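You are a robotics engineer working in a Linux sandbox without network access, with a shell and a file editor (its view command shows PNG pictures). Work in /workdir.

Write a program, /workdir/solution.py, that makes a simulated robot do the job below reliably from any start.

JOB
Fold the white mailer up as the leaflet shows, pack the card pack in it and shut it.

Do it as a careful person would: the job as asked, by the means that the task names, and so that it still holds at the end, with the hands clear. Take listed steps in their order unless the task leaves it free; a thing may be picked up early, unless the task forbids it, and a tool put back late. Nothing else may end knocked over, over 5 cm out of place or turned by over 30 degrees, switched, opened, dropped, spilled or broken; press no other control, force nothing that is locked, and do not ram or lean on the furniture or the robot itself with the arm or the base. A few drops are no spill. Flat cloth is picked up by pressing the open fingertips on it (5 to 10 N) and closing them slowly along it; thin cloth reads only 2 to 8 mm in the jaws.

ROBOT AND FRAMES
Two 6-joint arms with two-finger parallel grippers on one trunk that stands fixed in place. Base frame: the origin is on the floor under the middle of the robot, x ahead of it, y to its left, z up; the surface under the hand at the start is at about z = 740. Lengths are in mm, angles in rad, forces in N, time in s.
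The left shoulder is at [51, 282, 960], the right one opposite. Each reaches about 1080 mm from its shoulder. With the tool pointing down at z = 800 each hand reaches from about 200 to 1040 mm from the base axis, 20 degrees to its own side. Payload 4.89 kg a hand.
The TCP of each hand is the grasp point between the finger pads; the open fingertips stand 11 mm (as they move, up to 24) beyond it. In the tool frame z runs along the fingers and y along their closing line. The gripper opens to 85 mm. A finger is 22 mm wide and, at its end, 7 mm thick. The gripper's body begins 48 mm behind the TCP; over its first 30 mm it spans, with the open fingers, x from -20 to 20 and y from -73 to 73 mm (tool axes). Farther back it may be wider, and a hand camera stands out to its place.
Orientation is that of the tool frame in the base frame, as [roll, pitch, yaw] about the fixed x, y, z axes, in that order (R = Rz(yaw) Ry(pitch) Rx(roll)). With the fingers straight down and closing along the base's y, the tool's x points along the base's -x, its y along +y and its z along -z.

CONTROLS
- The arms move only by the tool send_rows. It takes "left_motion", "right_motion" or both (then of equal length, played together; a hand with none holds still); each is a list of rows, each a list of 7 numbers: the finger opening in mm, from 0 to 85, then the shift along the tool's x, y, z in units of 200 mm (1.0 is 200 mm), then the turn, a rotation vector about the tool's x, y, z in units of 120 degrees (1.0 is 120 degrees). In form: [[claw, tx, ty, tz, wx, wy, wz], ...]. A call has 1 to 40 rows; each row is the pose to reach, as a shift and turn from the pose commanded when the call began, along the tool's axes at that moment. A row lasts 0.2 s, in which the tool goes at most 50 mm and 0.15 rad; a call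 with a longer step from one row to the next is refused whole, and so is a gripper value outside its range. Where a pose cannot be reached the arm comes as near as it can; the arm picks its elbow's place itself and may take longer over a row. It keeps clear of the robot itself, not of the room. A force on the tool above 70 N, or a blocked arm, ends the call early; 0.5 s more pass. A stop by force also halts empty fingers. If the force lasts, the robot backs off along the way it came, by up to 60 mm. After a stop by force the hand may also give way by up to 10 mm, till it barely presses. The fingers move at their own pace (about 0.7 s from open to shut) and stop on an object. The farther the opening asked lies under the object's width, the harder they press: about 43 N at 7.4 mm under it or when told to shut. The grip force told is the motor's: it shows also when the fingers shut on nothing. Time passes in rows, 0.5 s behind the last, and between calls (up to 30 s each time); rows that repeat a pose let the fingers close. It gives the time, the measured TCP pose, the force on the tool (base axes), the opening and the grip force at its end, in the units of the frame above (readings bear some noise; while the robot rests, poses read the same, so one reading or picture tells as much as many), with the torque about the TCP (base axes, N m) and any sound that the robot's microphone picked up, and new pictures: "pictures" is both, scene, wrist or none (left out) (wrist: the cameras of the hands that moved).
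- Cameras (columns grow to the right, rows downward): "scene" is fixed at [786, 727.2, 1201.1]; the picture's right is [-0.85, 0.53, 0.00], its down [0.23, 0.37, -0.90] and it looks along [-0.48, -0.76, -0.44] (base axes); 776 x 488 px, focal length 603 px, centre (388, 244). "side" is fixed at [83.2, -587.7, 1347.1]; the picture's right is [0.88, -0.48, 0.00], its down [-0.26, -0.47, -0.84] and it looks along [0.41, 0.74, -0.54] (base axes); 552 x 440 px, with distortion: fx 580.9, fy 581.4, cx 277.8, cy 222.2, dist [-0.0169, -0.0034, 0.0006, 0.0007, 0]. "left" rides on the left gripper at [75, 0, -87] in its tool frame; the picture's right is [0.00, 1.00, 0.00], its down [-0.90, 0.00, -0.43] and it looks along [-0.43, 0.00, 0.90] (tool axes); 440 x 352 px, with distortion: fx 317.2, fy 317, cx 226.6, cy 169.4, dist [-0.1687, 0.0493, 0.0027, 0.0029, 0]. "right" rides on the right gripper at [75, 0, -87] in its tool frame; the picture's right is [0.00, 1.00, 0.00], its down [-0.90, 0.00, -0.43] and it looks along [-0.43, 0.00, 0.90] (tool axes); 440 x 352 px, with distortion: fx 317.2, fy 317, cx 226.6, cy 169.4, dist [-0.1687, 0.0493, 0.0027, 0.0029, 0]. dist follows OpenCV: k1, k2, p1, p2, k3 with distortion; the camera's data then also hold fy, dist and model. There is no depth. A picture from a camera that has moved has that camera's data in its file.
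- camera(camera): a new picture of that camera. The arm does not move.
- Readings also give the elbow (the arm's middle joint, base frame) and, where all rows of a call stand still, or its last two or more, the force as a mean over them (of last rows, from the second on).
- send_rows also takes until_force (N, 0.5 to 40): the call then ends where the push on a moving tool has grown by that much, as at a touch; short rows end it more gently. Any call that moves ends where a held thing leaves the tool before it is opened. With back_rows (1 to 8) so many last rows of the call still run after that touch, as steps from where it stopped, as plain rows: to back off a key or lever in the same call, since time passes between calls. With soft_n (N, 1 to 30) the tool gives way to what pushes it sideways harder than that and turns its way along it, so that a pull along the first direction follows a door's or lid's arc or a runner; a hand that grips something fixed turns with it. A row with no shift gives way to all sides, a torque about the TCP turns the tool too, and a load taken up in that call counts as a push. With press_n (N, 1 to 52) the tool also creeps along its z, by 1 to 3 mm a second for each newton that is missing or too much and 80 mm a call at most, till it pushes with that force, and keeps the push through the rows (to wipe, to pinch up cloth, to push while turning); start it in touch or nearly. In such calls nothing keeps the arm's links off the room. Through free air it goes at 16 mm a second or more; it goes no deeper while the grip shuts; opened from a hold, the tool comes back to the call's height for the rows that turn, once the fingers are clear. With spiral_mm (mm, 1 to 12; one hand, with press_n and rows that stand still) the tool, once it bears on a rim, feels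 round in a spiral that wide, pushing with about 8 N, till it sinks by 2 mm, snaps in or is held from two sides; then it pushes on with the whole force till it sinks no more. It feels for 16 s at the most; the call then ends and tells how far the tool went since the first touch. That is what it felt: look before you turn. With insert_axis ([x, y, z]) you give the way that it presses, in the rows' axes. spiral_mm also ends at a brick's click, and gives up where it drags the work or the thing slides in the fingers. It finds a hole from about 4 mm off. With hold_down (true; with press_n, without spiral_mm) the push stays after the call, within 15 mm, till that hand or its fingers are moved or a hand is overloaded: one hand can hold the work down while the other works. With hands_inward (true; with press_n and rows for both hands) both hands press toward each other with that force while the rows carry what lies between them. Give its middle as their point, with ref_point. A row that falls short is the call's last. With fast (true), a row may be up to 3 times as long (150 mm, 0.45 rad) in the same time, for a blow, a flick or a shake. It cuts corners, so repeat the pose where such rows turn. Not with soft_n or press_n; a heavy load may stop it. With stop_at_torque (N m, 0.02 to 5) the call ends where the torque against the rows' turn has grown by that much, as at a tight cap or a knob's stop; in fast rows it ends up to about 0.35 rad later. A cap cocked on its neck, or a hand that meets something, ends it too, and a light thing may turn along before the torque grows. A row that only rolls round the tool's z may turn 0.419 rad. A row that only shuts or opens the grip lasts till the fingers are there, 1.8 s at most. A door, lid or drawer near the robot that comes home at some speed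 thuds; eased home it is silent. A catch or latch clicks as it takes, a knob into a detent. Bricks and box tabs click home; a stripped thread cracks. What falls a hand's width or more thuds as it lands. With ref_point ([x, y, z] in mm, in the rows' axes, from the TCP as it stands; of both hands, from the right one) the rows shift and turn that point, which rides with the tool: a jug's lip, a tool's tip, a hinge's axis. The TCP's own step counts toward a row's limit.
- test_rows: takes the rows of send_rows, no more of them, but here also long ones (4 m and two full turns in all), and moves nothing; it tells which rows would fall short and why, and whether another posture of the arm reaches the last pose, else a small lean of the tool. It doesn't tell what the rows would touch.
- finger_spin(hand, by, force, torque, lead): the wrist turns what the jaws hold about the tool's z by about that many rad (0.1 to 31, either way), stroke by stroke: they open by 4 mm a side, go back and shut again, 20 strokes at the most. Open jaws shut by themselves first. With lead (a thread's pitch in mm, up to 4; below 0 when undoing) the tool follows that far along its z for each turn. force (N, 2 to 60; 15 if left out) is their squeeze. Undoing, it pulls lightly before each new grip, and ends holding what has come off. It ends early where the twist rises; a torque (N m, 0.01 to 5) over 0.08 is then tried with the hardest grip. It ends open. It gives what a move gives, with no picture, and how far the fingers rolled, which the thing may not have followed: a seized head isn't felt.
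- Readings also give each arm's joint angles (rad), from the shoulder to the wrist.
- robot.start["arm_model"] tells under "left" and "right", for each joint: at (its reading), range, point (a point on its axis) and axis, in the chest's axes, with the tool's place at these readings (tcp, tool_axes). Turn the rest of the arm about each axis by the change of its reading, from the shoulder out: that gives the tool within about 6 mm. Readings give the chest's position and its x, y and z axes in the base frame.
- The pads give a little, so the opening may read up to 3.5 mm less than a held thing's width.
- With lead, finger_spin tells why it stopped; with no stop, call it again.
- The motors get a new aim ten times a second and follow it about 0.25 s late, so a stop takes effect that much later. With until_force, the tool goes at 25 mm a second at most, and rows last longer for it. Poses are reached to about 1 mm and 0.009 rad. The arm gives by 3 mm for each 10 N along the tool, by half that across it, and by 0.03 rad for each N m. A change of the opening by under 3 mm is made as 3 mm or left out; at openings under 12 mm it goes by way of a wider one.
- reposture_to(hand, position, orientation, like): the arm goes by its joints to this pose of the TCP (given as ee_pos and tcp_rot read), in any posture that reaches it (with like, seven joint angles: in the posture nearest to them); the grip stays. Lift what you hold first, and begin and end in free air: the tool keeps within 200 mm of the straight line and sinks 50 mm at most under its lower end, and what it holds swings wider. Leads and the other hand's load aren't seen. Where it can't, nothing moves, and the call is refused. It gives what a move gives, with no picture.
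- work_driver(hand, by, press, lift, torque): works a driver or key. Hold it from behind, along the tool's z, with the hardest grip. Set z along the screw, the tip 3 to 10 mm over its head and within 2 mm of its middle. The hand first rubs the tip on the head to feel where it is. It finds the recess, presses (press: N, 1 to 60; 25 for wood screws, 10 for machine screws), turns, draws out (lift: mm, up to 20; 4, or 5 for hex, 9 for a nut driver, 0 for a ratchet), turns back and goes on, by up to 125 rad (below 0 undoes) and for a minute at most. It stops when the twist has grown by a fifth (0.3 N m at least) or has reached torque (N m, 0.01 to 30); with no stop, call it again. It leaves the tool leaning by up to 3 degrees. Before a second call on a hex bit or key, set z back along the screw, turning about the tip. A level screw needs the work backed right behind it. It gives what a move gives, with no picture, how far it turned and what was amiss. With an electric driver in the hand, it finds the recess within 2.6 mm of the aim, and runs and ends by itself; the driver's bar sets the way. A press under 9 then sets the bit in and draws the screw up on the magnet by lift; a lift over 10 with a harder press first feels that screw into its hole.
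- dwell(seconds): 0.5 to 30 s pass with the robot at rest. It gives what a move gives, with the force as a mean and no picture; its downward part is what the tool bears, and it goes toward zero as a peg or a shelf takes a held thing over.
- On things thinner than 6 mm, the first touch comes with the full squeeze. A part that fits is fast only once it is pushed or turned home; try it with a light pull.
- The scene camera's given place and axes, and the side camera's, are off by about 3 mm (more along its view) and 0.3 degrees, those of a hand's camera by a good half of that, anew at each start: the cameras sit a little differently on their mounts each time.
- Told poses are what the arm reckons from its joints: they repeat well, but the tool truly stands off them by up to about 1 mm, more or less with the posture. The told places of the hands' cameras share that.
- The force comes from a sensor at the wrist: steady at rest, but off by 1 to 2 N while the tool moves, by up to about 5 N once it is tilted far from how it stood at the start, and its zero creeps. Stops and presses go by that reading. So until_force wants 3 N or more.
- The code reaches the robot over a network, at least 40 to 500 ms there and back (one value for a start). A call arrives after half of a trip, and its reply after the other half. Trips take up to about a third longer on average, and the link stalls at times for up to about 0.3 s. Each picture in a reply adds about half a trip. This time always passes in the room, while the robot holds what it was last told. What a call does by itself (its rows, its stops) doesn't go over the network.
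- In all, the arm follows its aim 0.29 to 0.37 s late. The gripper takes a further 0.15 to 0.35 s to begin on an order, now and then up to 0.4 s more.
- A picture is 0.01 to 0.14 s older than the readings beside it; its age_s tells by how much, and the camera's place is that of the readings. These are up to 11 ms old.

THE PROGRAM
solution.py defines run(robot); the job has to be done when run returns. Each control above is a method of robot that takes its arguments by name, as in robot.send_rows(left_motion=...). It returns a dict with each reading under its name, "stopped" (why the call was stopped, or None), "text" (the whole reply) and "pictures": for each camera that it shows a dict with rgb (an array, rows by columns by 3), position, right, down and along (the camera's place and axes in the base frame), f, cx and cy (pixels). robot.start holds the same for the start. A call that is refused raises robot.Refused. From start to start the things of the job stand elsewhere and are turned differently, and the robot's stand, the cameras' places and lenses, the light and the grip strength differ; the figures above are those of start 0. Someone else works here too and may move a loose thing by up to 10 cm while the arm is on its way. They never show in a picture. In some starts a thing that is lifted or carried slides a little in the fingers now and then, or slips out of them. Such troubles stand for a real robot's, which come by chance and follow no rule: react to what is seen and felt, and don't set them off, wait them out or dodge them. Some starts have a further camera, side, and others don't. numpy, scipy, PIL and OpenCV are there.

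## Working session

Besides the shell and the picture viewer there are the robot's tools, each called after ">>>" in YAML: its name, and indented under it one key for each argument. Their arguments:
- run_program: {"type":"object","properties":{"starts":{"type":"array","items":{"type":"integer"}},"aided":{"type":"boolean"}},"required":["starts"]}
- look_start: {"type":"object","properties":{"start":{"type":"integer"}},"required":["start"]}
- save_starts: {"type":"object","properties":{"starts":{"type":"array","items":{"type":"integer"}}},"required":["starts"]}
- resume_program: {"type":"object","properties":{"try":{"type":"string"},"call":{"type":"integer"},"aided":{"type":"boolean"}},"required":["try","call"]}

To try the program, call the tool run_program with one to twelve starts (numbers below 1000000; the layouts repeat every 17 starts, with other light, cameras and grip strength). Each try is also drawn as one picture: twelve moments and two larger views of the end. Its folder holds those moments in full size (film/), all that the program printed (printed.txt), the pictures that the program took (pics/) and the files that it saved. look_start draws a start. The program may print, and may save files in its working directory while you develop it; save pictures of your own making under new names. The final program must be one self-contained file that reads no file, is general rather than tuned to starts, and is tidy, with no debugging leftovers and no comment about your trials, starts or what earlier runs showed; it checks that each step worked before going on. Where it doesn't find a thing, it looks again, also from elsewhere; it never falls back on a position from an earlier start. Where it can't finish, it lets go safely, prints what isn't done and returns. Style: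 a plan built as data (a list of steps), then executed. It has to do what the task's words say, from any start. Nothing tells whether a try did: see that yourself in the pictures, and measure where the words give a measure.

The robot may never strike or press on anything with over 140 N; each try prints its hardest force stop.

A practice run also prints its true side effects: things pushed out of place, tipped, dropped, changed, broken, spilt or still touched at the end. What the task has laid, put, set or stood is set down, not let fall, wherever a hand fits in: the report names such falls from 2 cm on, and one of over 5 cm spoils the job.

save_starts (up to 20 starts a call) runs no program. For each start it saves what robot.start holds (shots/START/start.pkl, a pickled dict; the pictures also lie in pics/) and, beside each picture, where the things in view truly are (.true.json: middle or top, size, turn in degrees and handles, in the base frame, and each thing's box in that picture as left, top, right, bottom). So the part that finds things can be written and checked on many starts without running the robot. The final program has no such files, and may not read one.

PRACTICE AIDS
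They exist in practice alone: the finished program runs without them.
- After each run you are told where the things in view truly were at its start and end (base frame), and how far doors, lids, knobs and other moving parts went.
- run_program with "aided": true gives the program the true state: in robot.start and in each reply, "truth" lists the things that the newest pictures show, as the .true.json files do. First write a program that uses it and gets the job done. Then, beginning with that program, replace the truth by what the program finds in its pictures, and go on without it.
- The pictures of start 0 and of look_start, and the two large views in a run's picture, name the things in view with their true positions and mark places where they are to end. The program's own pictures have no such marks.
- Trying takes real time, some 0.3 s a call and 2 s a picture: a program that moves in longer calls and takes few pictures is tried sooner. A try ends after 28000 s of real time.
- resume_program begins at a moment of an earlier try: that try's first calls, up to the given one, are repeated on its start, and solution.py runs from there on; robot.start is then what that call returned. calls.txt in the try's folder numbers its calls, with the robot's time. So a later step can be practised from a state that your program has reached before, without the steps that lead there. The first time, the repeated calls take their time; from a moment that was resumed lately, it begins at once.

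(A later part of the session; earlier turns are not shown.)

```bash
cd /workdir; ls; ls dev; cat dev/p1_core.py
```

```text
__pycache__
dev
pics
runs
shots
solution.py
start0
tmp
aided.py
lib0.py
loc.py
mk.sh
mont.py
p1_core.py
p3_steps.py
p4_lid.py
sim.py
vis.py
"""Folds the white mailer, packs the card pack in it and shuts the lid.

Motions are written in the mailer's own frame: origin under the middle of its base, u towards the
lid, v to the left, z up from the table.  Lengths are in mm, angles in degrees, forces in N.
"""
import re

import cv2
import numpy as np
from scipy.spatial.transform import Rotation

U, V, Z = np.eye(3)
LEFT, RIGHT = 1, -1
HAND = {LEFT: "left", RIGHT: "right"}
TABLE = 740.0
HALF = 0.75


class Trouble(Exception):
    """A step did not go as planned."""


# ---------------------------------------------------------------- geometry

def vec(*parts):
    return np.array(parts, float)


def unit(a):
    return np.asarray(a, float) / np.linalg.norm(a)


def cos(deg):
    return np.cos(np.radians(deg))


def sin(deg):
    return np.sin(np.radians(deg))


def wrap(deg, period=360.0):
    return (deg + period / 2) % period - period / 2


def turn(axis, deg):
    return Rotation.from_rotvec(unit(axis) * np.radians(deg)).as_matrix()


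def span(first, last, step):
    """Evenly spaced values from first to last, at most step apart."""
    return np.linspace(first, last, max(2, int(np.ceil(abs(last - first) / step)) + 1))


def attitude(camera, towards=U, lean=0.0):
    """Tool axes: fingers down, camera on the given side, the wrist then leant towards a direction."""
    x = unit(camera)
    return turn(np.cross(Z, towards), lean) @ np.column_stack([x, np.cross(-Z, x), -Z])


def tip_length(opening):
    """How far the fingertips stand beyond the TCP."""
    return np.interp(opening, [0, 20, 40, 55, 70, 85], [24.2, 24.1, 22.7, 20.3, 16.6, 11.2])


TOE = np.array([(a * x, b * y, z) for x, y, z in ((8.5, 6.5, 0), (11, 6.5, -2.5), (9, 12.5, -6))
                for a in (1, -1) for b in (1, -1)])


def toe_on(point, normal, axes):
    """Where the tip of the shut fingers is when they touch a face with this normal at this point."""
    corners = TOE @ axes.T
    depth = -corners @ normal
    weight = np.exp((depth - depth.max()) / 1.5)
    contact = weight @ corners / weight.sum()
    return point - contact + normal * (depth.max() + contact @ normal)


class Site:
    """A frame that lies on the table."""

    def __init__(self, x, y, yaw):
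        self.origin, self.yaw, self.axes = vec(x, y, TABLE), yaw, turn(Z, yaw)

    def point(self, p):
        return self.origin + np.asarray(p, float) @ self.axes.T

    def local(self, p):
        return (np.asarray(p, float) - self.origin) @ self.axes

    def pose(self, tip, axes, opening=0.0):
        """The TCP pose and opening that put the point midway between the fingertips at tip."""
        axes = self.axes @ axes
        return self.point(tip) - axes[:, 2] * tip_length(opening), axes, opening


# ---------------------------------------------------------------- arms

class Arms:
    """Sends lists of poses to the hands and keeps track of what was commanded and read."""

    def __init__(self, robot):
        self.robot, self.reply = robot, robot.start
        self.aim = {s: (*self.measured(s), float(np.clip(self.width(s), 0, 85))) for s in HAND}
        self.heard = ""

    def measured(self, side):
        name = HAND[side]
        return vec(*self.reply[name + "_ee_pos"]), Rotation.from_euler("xyz", self.reply[name + "_tcp_rot"]).as_matrix()

    def width(self, side):
        return self.reply[HAND[side] + "_width"]

    def force(self, side):
        return vec(*self.reply[HAND[side] + "_contact_force"])

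    def tip(self, side):
        place, axes = self.measured(side)
        return place + axes[:, 2] * tip_length(self.width(side))

    def resync(self, side):
        self.aim[side] = (*self.measured(side), self.aim[side][2])

    def _steps(self, side, poses, step):
        place, axes, _ = self.aim[side]
        out = []
        for goal, goal_axes, opening in poses:
            swing = Rotation.from_matrix(axes.T @ goal_axes).as_rotvec()
            n = max(1, int(np.ceil(max(np.linalg.norm(goal - place) / step, np.linalg.norm(swing) / 0.14))))
            out += [(place + (goal - place) * i / n, axes @ Rotation.from_rotvec(swing * i / n).as_matrix(), opening)
                    for i in range(1, n + 1)]
            place, axes = goal, goal_axes
        return out

    def _rows(self, side, poses):
        place, axes, _ = self.aim[side]
        return [[float(opening), *(axes.T @ (p - place) / 200).tolist(),
                 *(Rotation.from_matrix(axes.T @ r).as_rotvec(degrees=True) / 120).tolist()] for p, r, opening in poses]

    def move(self, ways, step=40.0, **options):
        """Moves hands through poses, step mm a row.  True if a touch asked for by until_force ended it."""
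        paths = {s: self._steps(s, poses, step) for s, poses in ways.items()}
        count = max(map(len, paths.values()))
        paths = {s: path + path[-1:] * (count - len(path)) for s, path in paths.items()}
        for first in range(0, count, 40):
            part = {s: path[first:first + 40] for s, path in paths.items()}
            self.reply = self.robot.send_rows(**{HAND[s] + "_motion": self._rows(s, part[s]) for s in part}, **options)
            self.heard += self.reply["text"]
            self.aim.update({s: part[s][-1] for s in part})
            stopped = self.reply["stopped"]
            short = [s for s in part if HAND[s] + " hand out of reach" in self.reply["text"]]
            for s in part if stopped else short:
                self.resync(s)
            if stopped and "held thing left" in stopped:
                done = first + int(re.search(r"row (\d+)", stopped).group(1)) - 1
                return self.move({s: path[done:] for s, path in paths.items()}, step, **options)
            if stopped and "as much as was asked" in stopped:
                return True
            if stopped:
                raise Trouble("a move was stopped: " + stopped)
            if any(np.linalg.norm(self.aim[s][0] - part[s][-1][0]) > 4 for s in short):
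                raise Trouble("a pose is out of reach")
        return False

    def grip(self, side, opening):
        self.move({side: [(*self.aim[side][:2], opening)]})
        return self.width(side)

    def press(self, side, newtons):
        """Presses straight down and keeps the push up until this hand moves again."""
        _, axes, opening = self.aim[side]
        self.reply = self.robot.send_rows(**{HAND[side] + "_motion": [[float(opening)] + [0.0] * 6] * 8}, press_n=newtons,
                                          hold_down=True, insert_axis=(axes.T @ -Z).tolist())
        self.resync(side)
        if self.force(side)[2] < 0.6 * newtons:
            raise Trouble("the hand found nothing to hold down")

    def wait(self, seconds):
        self.reply = self.robot.dwell(seconds=seconds)
```

```bash
cd /workdir; cat dev/p3_steps.py
```

```text
# ---------------------------------------------------------------- basic moves

UPRIGHT = attitude(-U)


def go(job, side, *poses, step=40.0, **options):
    """Moves one hand through poses (tip, axes[, opening]) given in the mailer's frame."""
    return job.arms.move({side: [job.site.pose(*pose) for pose in poses]}, step, **options)


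def now(job, side):
    """The commanded tip, axes and opening of a hand in the mailer's frame."""
    place, axes, opening = job.arms.aim[side]
    return job.site.local(place + axes[:, 2] * tip_length(opening)), job.site.axes.T @ axes, opening


def shift(job, side, by, step=40.0):
    tip, axes, opening = now(job, side)
    go(job, side, (tip + by, axes, opening), step=step)


def park(job, *sides):
    """Takes hands up and out to their own sides of the mailer."""
    ways = {}
    for side in sides:
        tip, axes, opening = now(job, side)
        way = [(vec(tip[0], tip[1], max(tip[2], 110)), axes, opening), (vec(-30, side * 230, 170), UPRIGHT, opening)]
        ways[side] = [job.site.pose(*pose) for pose in way]
    job.arms.move(ways)


def hold(job, side, at, axes, opening, newtons=35):
    """Pins the board to the table with two spread fingertips."""
    at = vec(*at, 0)
    go(job, side, (at + 110 * Z, axes, opening), (at + 12 * Z, axes, opening))
    job.arms.press(side, newtons)


def flap_point(hinge, out, angle, reach):
    """A point on the outer face of a flap that is folded up by angle, and that face's normal."""
    normal = out * sin(angle) - Z * cos(angle)
    return hinge + HALF * Z + reach * (out * cos(angle) + Z * sin(angle)) + HALF * normal, normal


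def touch_down(job, side, depth):
    """Lowers a hand gently until it bears on something, and gives the height of its tip there."""
    tip, axes, opening = now(job, side)
    if not go(job, side, (tip - depth * Z, axes, opening), step=2, until_force=4):
        raise Trouble("the hand touched nothing")
    return job.site.local(job.arms.tip(side))[2]


def lift_edge(job, side, hinge, out, length, axes, angle):
    """Raises a flap off the table: the side of the fingertip presses on its edge and carries it up."""
    start = hinge + out * (length + 14)
    go(job, side, (start + 110 * Z, axes), (start + 7 * Z, axes))
    floor = touch_down(job, side, 14) + 0.2

    def at(a, r):
        return hinge + out * (6.5 + r * cos(a)) + Z * (floor + r * sin(a)), axes
    radius = length - 2
    go(job, side, at(0, length + 7), at(0, radius), step=2)
    while (push := job.arms.force(side) @ job.site.axes @ out) < 6.3:
        radius -= np.clip((7.5 - push) / 1.7, 1, 3)
        if radius < length - 12:
            raise Trouble("the finger did not catch the edge")
        go(job, side, at(0, radius), step=2)
    go(job, side, *[at(a, radius) for a in span(0, angle, 4)], step=4)
    go(job, side, at(angle, length + 20), step=8)


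def swing(job, side, hinge, out, axes, first, last, seconds=0.0):
    """Folds a raised 47 mm wall from angle first to angle last with the toe of an upright finger."""
    def at(a, back=0.0):
        if a < 85:
            tip = hinge + out * (11 - 2.0 + 47 * cos(a)) + Z * max(1.0, 47 * sin(a) - 12)
        else:
            tip = toe_on(*flap_point(hinge, out, a, 35), axes)
        return tip + out * back, axes
    clear = hinge + out * (47 + 11 + 8)
    go(job, side, (clear + 70 * Z, axes), (clear + Z * at(first)[0][2], axes))
    go(job, side, *[at(a) for a in span(first, last, 5)], step=8)
    if seconds:
        job.arms.wait(seconds); job.note('over')
    go(job, side, *[at(a, 5) for a in span(last, 35, 8)], at(35, 18), step=20)


# ---------------------------------------------------------------- folding steps

def start_front(job):
    hold(job, LEFT, (15, 30), attitude(-V, V, 35), 50)
    hinge = vec(-51, -30, 0)
    lift_edge(job, RIGHT, hinge, -U, 47, attitude(-V), 40)
    swing(job, RIGHT, hinge, -U, UPRIGHT, 10, 112)
    park(job, LEFT, RIGHT)


def crease_back(job, angle=151):
    """Holds the lid down, swings the base over the back wall by the front wall and brings it back."""
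    towards = vec(cos(60), sin(60), 0)
    hold(job, LEFT, (182, 52), attitude(-towards, towards, 40), 0, 30)
    axes = attitude(-V, -V, 15)
    reach = 22.0

    def at(a, wall=None, opening=0.0):
        wall = wall or np.interp(a, [0, 25, angle], [70, 84, 130])
        point = vec(51 - 102 * cos(a), -25, HALF + 102 * sin(a)) + reach * vec(-cos(wall), 0, sin(wall))
        return point, turn(V, wall - 90) @ axes, opening
    tip, grip_axes, _ = at(0)
    go(job, RIGHT, (tip - 90 * grip_axes[:, 2], grip_axes, 50), (tip, grip_axes, 50))
    job.arms.grip(RIGHT, 0)
    shift(job, RIGHT, 3 * Z)
    reach = (touch_down(job, RIGHT, 16) - HALF) / sin(70); print('reach', reach)
    go(job, RIGHT, *[at(a) for a in span(0, angle, 5)], step=12)
    job.arms.wait(15); job.note('over')
    go(job, RIGHT, *[at(a) for a in span(angle, 84, 5)], step=12)
    shift(job, LEFT, vec(0, 10, 25))
    go(job, LEFT, (vec(130, 250, 120), now(job, LEFT)[1]))
    go(job, RIGHT, *[at(a, 102) for a in span(84, 5, 5)], at(1, 100), at(1, 68), step=12)
    let_go(job, RIGHT, 50)
    park(job, LEFT, RIGHT)


def crease_front(job, angle=150):
    hold(job, LEFT, (14, 122), attitude(-V, V, 45), 30)
    swing(job, RIGHT, vec(-51, -25, 0), -U, UPRIGHT, 20, angle, 12)
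    park(job, LEFT, RIGHT)


def hold_front(job, side, lean=22):
    """Pinches the front wall near one end, which holds the tray and leaves its other side free."""
    axes = turn(V, -1) @ attitude(side * V, side * V, lean)
    tip = vec(-51.3, side * 42, 17.75)
    go(job, side, (tip - 100 * axes[:, 2], axes, 34), (tip, axes, 34))
    job.arms.grip(side, 0)
    shift(job, side, 2 * Z)
    touch_down(job, side, 12)


def let_go(job, side, opening=34):
    job.arms.grip(side, opening)
    shift(job, side, -70 * now(job, side)[1][:, 2])


def fold_ear(job, side, end, angle=158):
    """Sweeps the ear at one end (-1 front, 1 back) of a side in past square, so that it stays there."""
    axes = attitude(-U, side * V, 43)
    hinge = vec(end * 52.5, side * 83.4, 0)

    def at(a, back=0.0):
        normal = end * U * cos(a) + side * V * sin(a)
        reach = np.interp(a, [20, 80], [38, 32])
        tip = toe_on(hinge + reach * (side * V * cos(a) - end * U * sin(a)) + (HALF + back) * normal, normal, axes)
        return vec(tip[0], tip[1], 15), axes
    first = at(-18, 5)[0]
    go(job, side, (first + vec(0, side * 80, 70), axes), (first + vec(0, side * 20, 18), axes), (first, axes))
    go(job, side, *[at(a) for a in span(-18, angle, 8)], step=8); job.note('ear')
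    go(job, side, *[at(a, 3) for a in span(angle, 60, 10)], step=12)
    shift(job, side, vec(0, side * 80, 70))


def fold_ears(job, side):
    hold_front(job, -side)
    fold_ear(job, side, -1)
    fold_ear(job, side, 1)
    let_go(job, -side)
    park(job, LEFT, RIGHT)


def raise_side(job, side):
    """Tips the tray so that a finger gets under a side flap, and carries its edge up along a wide arc."""
    def at(a, radius):
        lean = np.interp(a, [30, 60], [35, 12])
        face = radius * vec(0, side * cos(a), sin(a)) + vec(-10, side * 85.8, 0)
        axes = attitude(-side * V, side * V, lean)
        return face - 11 * axes[:, 0] + 15 * axes[:, 2], axes
    tip, axes, _ = level = now(job, -side)
    pivot, roll = vec(0, -side * 86.5, 0), turn(side * U, 7)
    go(job, -side, (pivot + roll @ (tip - pivot), roll @ axes), step=4)
    first, lifted = at(17, 118), at(27, 96)
    go(job, side, (first[0] + 90 * Z, first[1]), first)
    go(job, side, at(17, 100), at(19, 96), at(23, 95), lifted, step=5); job.note('under')
    job.arms.move({-side: [job.site.pose(*level)], side: [job.site.pose(*at(29, 92))]}, step=3)
    go(job, side, *[at(a, np.interp(a, [29, 60, 92], [92, 88, 86])) for a in span(29, 92, 4)], step=7)
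    go(job, side, at(75, 88), at(55, 95), at(45, 125), step=15)


def square_back(job, side):
    """Nudges the back wall forward until its ears meet the base; otherwise they block the rolled wall."""
    axes = turn(V, 20) @ attitude(-U, side * V, 48)
    behind = vec(84, side * 66, 30)
    aside = behind + vec(10, side * 100, 40)
    shift(job, side, 40 * Z)
    go(job, side, (aside + vec(0, side * 20, 50), axes), (aside, axes), (behind, axes))
    if not go(job, side, (behind - 32 * U, axes), step=2, until_force=3.5):
        raise Trouble("the finger did not meet the back wall")
    job.note('nudged')
    go(job, side, (behind, axes), (aside, axes), (aside + vec(-20, side * 50, 40), axes))


def roll_side(job, side, first=False):
    """Stands the outer wall up with one finger while the other rolls the inner wall over and into its slot."""
    hold_front(job, -side)
    raise_side(job, side); job.note('raised')
    if first:
        square_back(job, side); job.note('square')

    def at(v, z, lean, opening):
        """The pose with the tip of the outer finger's pad at v, z."""
        tip = vec(-10, side * (v - opening / 2 * cos(lean)), z + opening / 2 * sin(lean))
        return tip, attitude(-U, side * V, lean), opening
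    go(job, side, at(200, 60, 50, 48), at(192, 26, 50, 48))
    go(job, side, at(170, 24, 50, 48), at(130, 30, 50, 48), at(100, 31, 50, 48), at(85.5, 32, 50, 48), step=7); job.note('up')
    go(job, side, at(85.5, 30, 38, 48), at(85.5, 27, 25, 45), at(85.5, 22, 12, 41), at(85.5, 14, 0, 36), at(85.5, 10, 0, 30),
       *[at(86, z, 0, opening) for opening, z in ((26, 12), (22, 14), (19, 16), (16, 18), (12, 21), (12, 23), (8, 25), (8, 27))],
       step=4); job.note('rolled')
    go(job, side, *[at(85.8, 25, 0, 5)] * 3, step=3); job.note('squeezed')
    go(job, side, at(85.8, 8, 0, 5), step=2); job.note('stroked')
    job.arms.grip(side, 30)
    shift(job, side, 70 * Z)
    go(job, side, (vec(0, side * 83, 56), UPRIGHT))
    touch_down(job, side, 14); job.note('touch')
    shift(job, side, -3 * Z, 2); job.note('pressed')
    shift(job, side, 50 * Z)
    let_go(job, -side)
    park(job, LEFT, RIGHT)
```

```bash
cd /workdir; cat dev/p4_lid.py; cat dev/aided.py; cat dev/mk.sh; cat dev/vis.py; cat dev/mont.py
```

```text
# ---------------------------------------------------------------- packing and shutting

LID_HINGE = vec(51, 0, 47.85)
LID, TUCK, WING_HINGE = 99.6, 41.8, 77.5


def pack_in(job):
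    """Takes the pack across its width and sets it down in the middle of the tray."""
    hold_front(job, LEFT, 24)
    centre = job.site.local(job.pack.origin)
    along = job.site.axes.T @ job.pack.axes[:, 0]
    axes, ready = attitude(along if along[0] < 0 else -along), attitude(-V)
    go(job, RIGHT, (centre + 90 * Z, axes, 85), (centre + 20 * Z, axes, 85))
    job.arms.move({RIGHT: [(*job.site.pose(centre + 10 * Z, axes, 56)[:2], 85)]}, 8)
    width = job.arms.grip(RIGHT, 46); job.note('gripped')
    if not 50 < width < 60:
        raise Trouble("the pack is not between the fingers")
    beside = vec(-30, -160, 28)
    go(job, RIGHT, (centre + 28 * Z, axes, 46), step=10)
    go(job, RIGHT, (vec(centre[0], centre[1], 28), ready, 46), (beside, ready, 46), step=25)
    go(job, RIGHT, (vec(-30, -160, 72), ready, 46), (vec(-30, 0, 72), ready, 46), step=25)
    go(job, RIGHT, (vec(0, 0, 72), ready, 46), (vec(0, 0, 22), ready, 46), step=8); job.note('low')
    print('down', touch_down(job, RIGHT, 16))
    job.arms.grip(RIGHT, 64); job.note('released')
    go(job, RIGHT, (vec(0, 0, 62), ready, 64), (vec(-40, 0, 75), ready, 64), step=10)
    let_go(job, LEFT, 14)
    park(job, LEFT, RIGHT)


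def sideways(side):
    return attitude(side * V, side * V, 60)


def hold_lid(job, side):
    """Pinches the upright lid through a wing that is still flat."""
    axes, tip = sideways(side), vec(51, side * 58, 102)
    go(job, side, (tip - 120 * axes[:, 2], axes, 70), (tip, axes, 70))
    if not 0.5 < job.arms.grip(side, 0) < 4:
        raise Trouble("the lid is not between the fingers")


def fold_tuck(job, angle=132):
    hinge = LID_HINGE + vec(0, -10, LID)

    def at(a, back=0.0):
        normal = U * cos(a) + Z * sin(a)
        return toe_on(hinge + 30 * (Z * cos(a) - U * sin(a)) + (HALF + back) * normal, normal, UPRIGHT), UPRIGHT
    first = at(0, 12)[0]
    go(job, RIGHT, (vec(0, -150, 230), UPRIGHT), (vec(first[0], first[1], 230), UPRIGHT), (first, UPRIGHT))
    go(job, RIGHT, *[at(a) for a in span(0, angle, 8)], step=8); job.note('tuck')
    go(job, RIGHT, *[at(a, 3) for a in span(angle, 60, 10)], step=12)
    go(job, RIGHT, (vec(0, -40, 220), UPRIGHT), (vec(30, -220, 220), UPRIGHT))


def fold_wing(job, side, gap):
    """Sweeps a wing in with the front finger, then squeezes it against the lid until the jaws are gap apart."""
    axes, opening = sideways(side), 70

    def at(v, ahead, opening=opening):
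        """The pose with the tip of the front finger's pad at v and so far ahead of the lid."""
        return vec(51 - ahead + opening / 2, side * v, 100), axes, opening
    first = at(98, -26)
    go(job, side, (first[0] - 70 * axes[:, 2], axes, opening), first)
    go(job, side, at(98, -10), at(98, 5), at(92, 17), at(82, 24), at(68, 26), at(56, 24), at(46, 22), step=6); job.note('swept')
    go(job, side, at(44, 26, 52), at(40, gap / 2, gap), step=6)
    job.arms.grip(side, gap); job.note('squeezed')


def leave_wing(job, side):
    axes = sideways(side)
    go(job, side, (vec(40, side * 44, 100), axes, 40), (vec(30, side * 50, 103), axes, 62), step=5)
    shift(job, side, -110 * axes[:, 2], 15)


def fold_lid_flaps(job):
    hold_lid(job, LEFT); job.note('held')
    fold_tuck(job); job.note('tucked')
    fold_wing(job, RIGHT, 0)
    let_go(job, LEFT, 20)
    fold_wing(job, LEFT, 0)
    leave_wing(job, LEFT)
    leave_wing(job, RIGHT)
    park(job, LEFT, RIGHT)


def on_lid(slope, reach):
    """A point on the outer face of the lid while that stands at this slope."""
    return LID_HINGE + reach * vec(-cos(slope), 0, sin(slope)) + HALF * vec(sin(slope), 0, cos(slope))


def crease_lid(job):
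    """Draws the lid down by its top corner; pushing it from behind would only slide the tray."""
    axes = attitude(-V)

    def at(slope):
        return on_lid(slope, LID) + vec(np.interp(slope, [50, 90], [2, -2]), 0, 0.5), axes
    first = at(90)[0]
    go(job, RIGHT, (vec(0, -150, 200), axes), (first + 50 * Z, axes), (first + 14 * Z, axes))
    go(job, RIGHT, *[at(slope) for slope in span(90, 30, 3)], step=3); job.note('creased')
    go(job, RIGHT, *[(on_lid(slope, LID) + 5 * Z, axes) for slope in span(30, 70, 8)], (vec(10, 0, 175), axes), step=12)


def shut_lid(job):
    """The rear fingertip lowers the lid while the front pad keeps the tuck flap inside the front wall."""
    axes = attitude(-V)

    def at(slope, reach, opening=72):
        return on_lid(slope, reach) - U * opening / 2, axes, opening
    behind = attitude(V, vec(cos(50), sin(50), 0), 45)
    stop = toe_on(vec(53, 5, 38), U, behind)
    go(job, RIGHT, (vec(-10, 0, 175), axes, 72), at(72, 84))
    go(job, RIGHT, at(60, 80), at(50, 72), at(42, 62), step=4); job.note('half')
    go(job, LEFT, (vec(60, 200, 120), behind), (stop + vec(25, 110, 40), behind), (stop + vec(12, 0, 0), behind))
    go(job, LEFT, (stop, behind), step=4); job.note('backed')
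    go(job, RIGHT, at(39, 54, 66), at(38, 49, 61), at(36, 43, 56), at(36, 43, 56), step=3); job.note('in')
    go(job, RIGHT, at(30, 41, 56), at(25, 41, 56), step=2); job.note('25')
    go(job, RIGHT, at(18, 42, 56), at(11, 45, 56), step=2); job.note('low')
    if job.angle['Lid'] < 65: raise Trouble('lid')
    shift(job, RIGHT, vec(-10, 0, 50), 10); job.note('free')
    go(job, RIGHT, (vec(-30, 0, 105), axes))
    go(job, RIGHT, (vec(-30, 0, 46), axes), step=4, until_force=10); job.note('shut')
    shift(job, RIGHT, 50 * Z, 10)
    go(job, LEFT, (stop + vec(15, 0, 0), behind), (stop + vec(25, 110, 40), behind))
    park(job, LEFT, RIGHT)


SHORT={'front wall':'F','back wall':'B','lid':'Lid','tuck flap':'T','left lid wing':'lW','right lid wing':'rW','left front ear':'lfe','right front ear':'rfe','left back ear':'lbe','right back ear':'rbe','left outer wall':'lO','right outer wall':'rO','left wall top':'lT','right wall top':'rT','left inner wall':'lI','right inner wall':'rI'}
def truth(r):
    t=r.get('truth',[]); t=t if isinstance(t,list) else t['things']
    return {x['name'].replace('white mailer ',''):x for x in t}
class Job:
    def __init__(s,robot,cam='side'): s.robot=robot; s.arms=Arms(robot); s.angle={n:0 for n in SHORT.values()}; s.cam=cam; s.site=None; s.n=0
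    def see(s,tag):
        r=s.robot.camera(camera=s.cam); T=truth(r); m=T.get('white mailer',{}); s.T=T; s.n+=1
        cv2.imwrite(f'n{s.n:02d}_{tag}.png',r['pictures'][s.cam]['rgb'][:,:,::-1])
        s.angle.update({SHORT[n]:T[n]['now'] for n in SHORT if n in T})
        import re as _re
        snd=[l for l in s.arms.heard.split('\n') if l.strip() and not _re.match(r'(t:|left_|right_|chest|left joints|right joints)',l)]; snd=[l[:150] for l in dict.fromkeys(snd) if 'as much as was asked' not in l]; s.arms.heard=''
        print(f"[{s.n} {tag}] t={s.arms.reply['t']:.0f}",m.get('centre'),m.get('yaw',0)+90,' '.join(f"{SHORT[n]}={T[n]['now']:.0f}" for n in SHORT if n in T and abs(T[n]['now'])>=1.5),'F',*[s.arms.force(h).round().astype(int) for h in HAND],'w',*[round(s.arms.width(h)) for h in HAND],*snd)
        return T
    def note(s,t): s.see(t)
    def look(s,tag='look'):
        T=s.see(tag); m=T['white mailer']; yaw=m['yaw']+90
        if 'front wall' in T: a=T['front wall']['axis']; y2=np.degrees(np.arctan2(-a[0],a[1])); yaw=(yaw+y2)/2 if abs(wrap(y2-yaw))<2 else yaw
        if 'card pack' in T: s.pack=Site(*T['card pack']['centre'][:2],T['card pack']['yaw'])
        s.site=Site(m['centre'][0],m['centre'][1],wrap(yaw))
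def play(robot,steps,cam='side'):
    job=Job(robot,cam); job.look()
    for f,*a in steps:
        try: f(job,*a)
        except Trouble as e: print('TROUBLE',f.__name__,e); job.see('trouble'); return job
        job.look(f.__name__)
    return job
#!/bin/bash
# usage: mk.sh < run-part
cd /workdir; cat dev/p1_core.py dev/p3_steps.py dev/p4_lid.py dev/aided.py - > solution.py; python3 -m py_compile solution.py
import numpy as np, cv2, json, glob
def load(path):
    c=json.load(open(path.replace('.png','.json')))
    c={k:(np.array(v,float) if isinstance(v,list) else v) for k,v in c.items()}
    c['rgb']=cv2.imread(path)[:,:,::-1].copy(); return c
def project(c,P):
    d=np.asarray(P,float)-c['position']
    z=d@c['along']; x=d@c['right']/z; y=d@c['down']/z
    if 'dist' in c:
        k1,k2,p1,p2,k3=c['dist']; r2=np.minimum(x*x+y*y,1.6); s=1+k1*r2+k2*r2**2+k3*r2**3
        x,y=x*s+2*p1*x*y+p2*(r2+2*x*x),y*s+p1*(r2+2*y*y)+2*p2*x*y
    return np.stack([c['f']*x+c['cx'],c.get('fy',c['f'])*y+c['cy']],-1)
import sys,glob,cv2,numpy as np
# usage: mont.py run x0 y0 x1 y1 scale cols n1 n2 ...
run=glob.glob(f'/workdir/runs/{sys.argv[1]}*')[0]; x0,y0,x1,y1=map(int,sys.argv[2:6]); sc=float(sys.argv[6]); cols=int(sys.argv[7]); T=[]
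for n in sys.argv[8:]:
    f=glob.glob(f'{run}/n{int(n):02d}_*.png')[0]; im=cv2.imread(f)[y0:y1,x0:x1]; im=cv2.resize(im,None,fx=sc,fy=sc,interpolation=cv2.INTER_CUBIC)
    im=(255*(im/255.)**0.75).astype(np.uint8); cv2.putText(im,f.split('/')[-1][1:-4],(3,13),0,0.45,(0,255,255)); T.append(im)
T+=[T[0]*0]*(-len(T)%cols); cv2.imwrite('/workdir/tmp/a.png',np.vstack([np.hstack(T[i:i+cols]) for i in range(0,len(T),cols)]))
```

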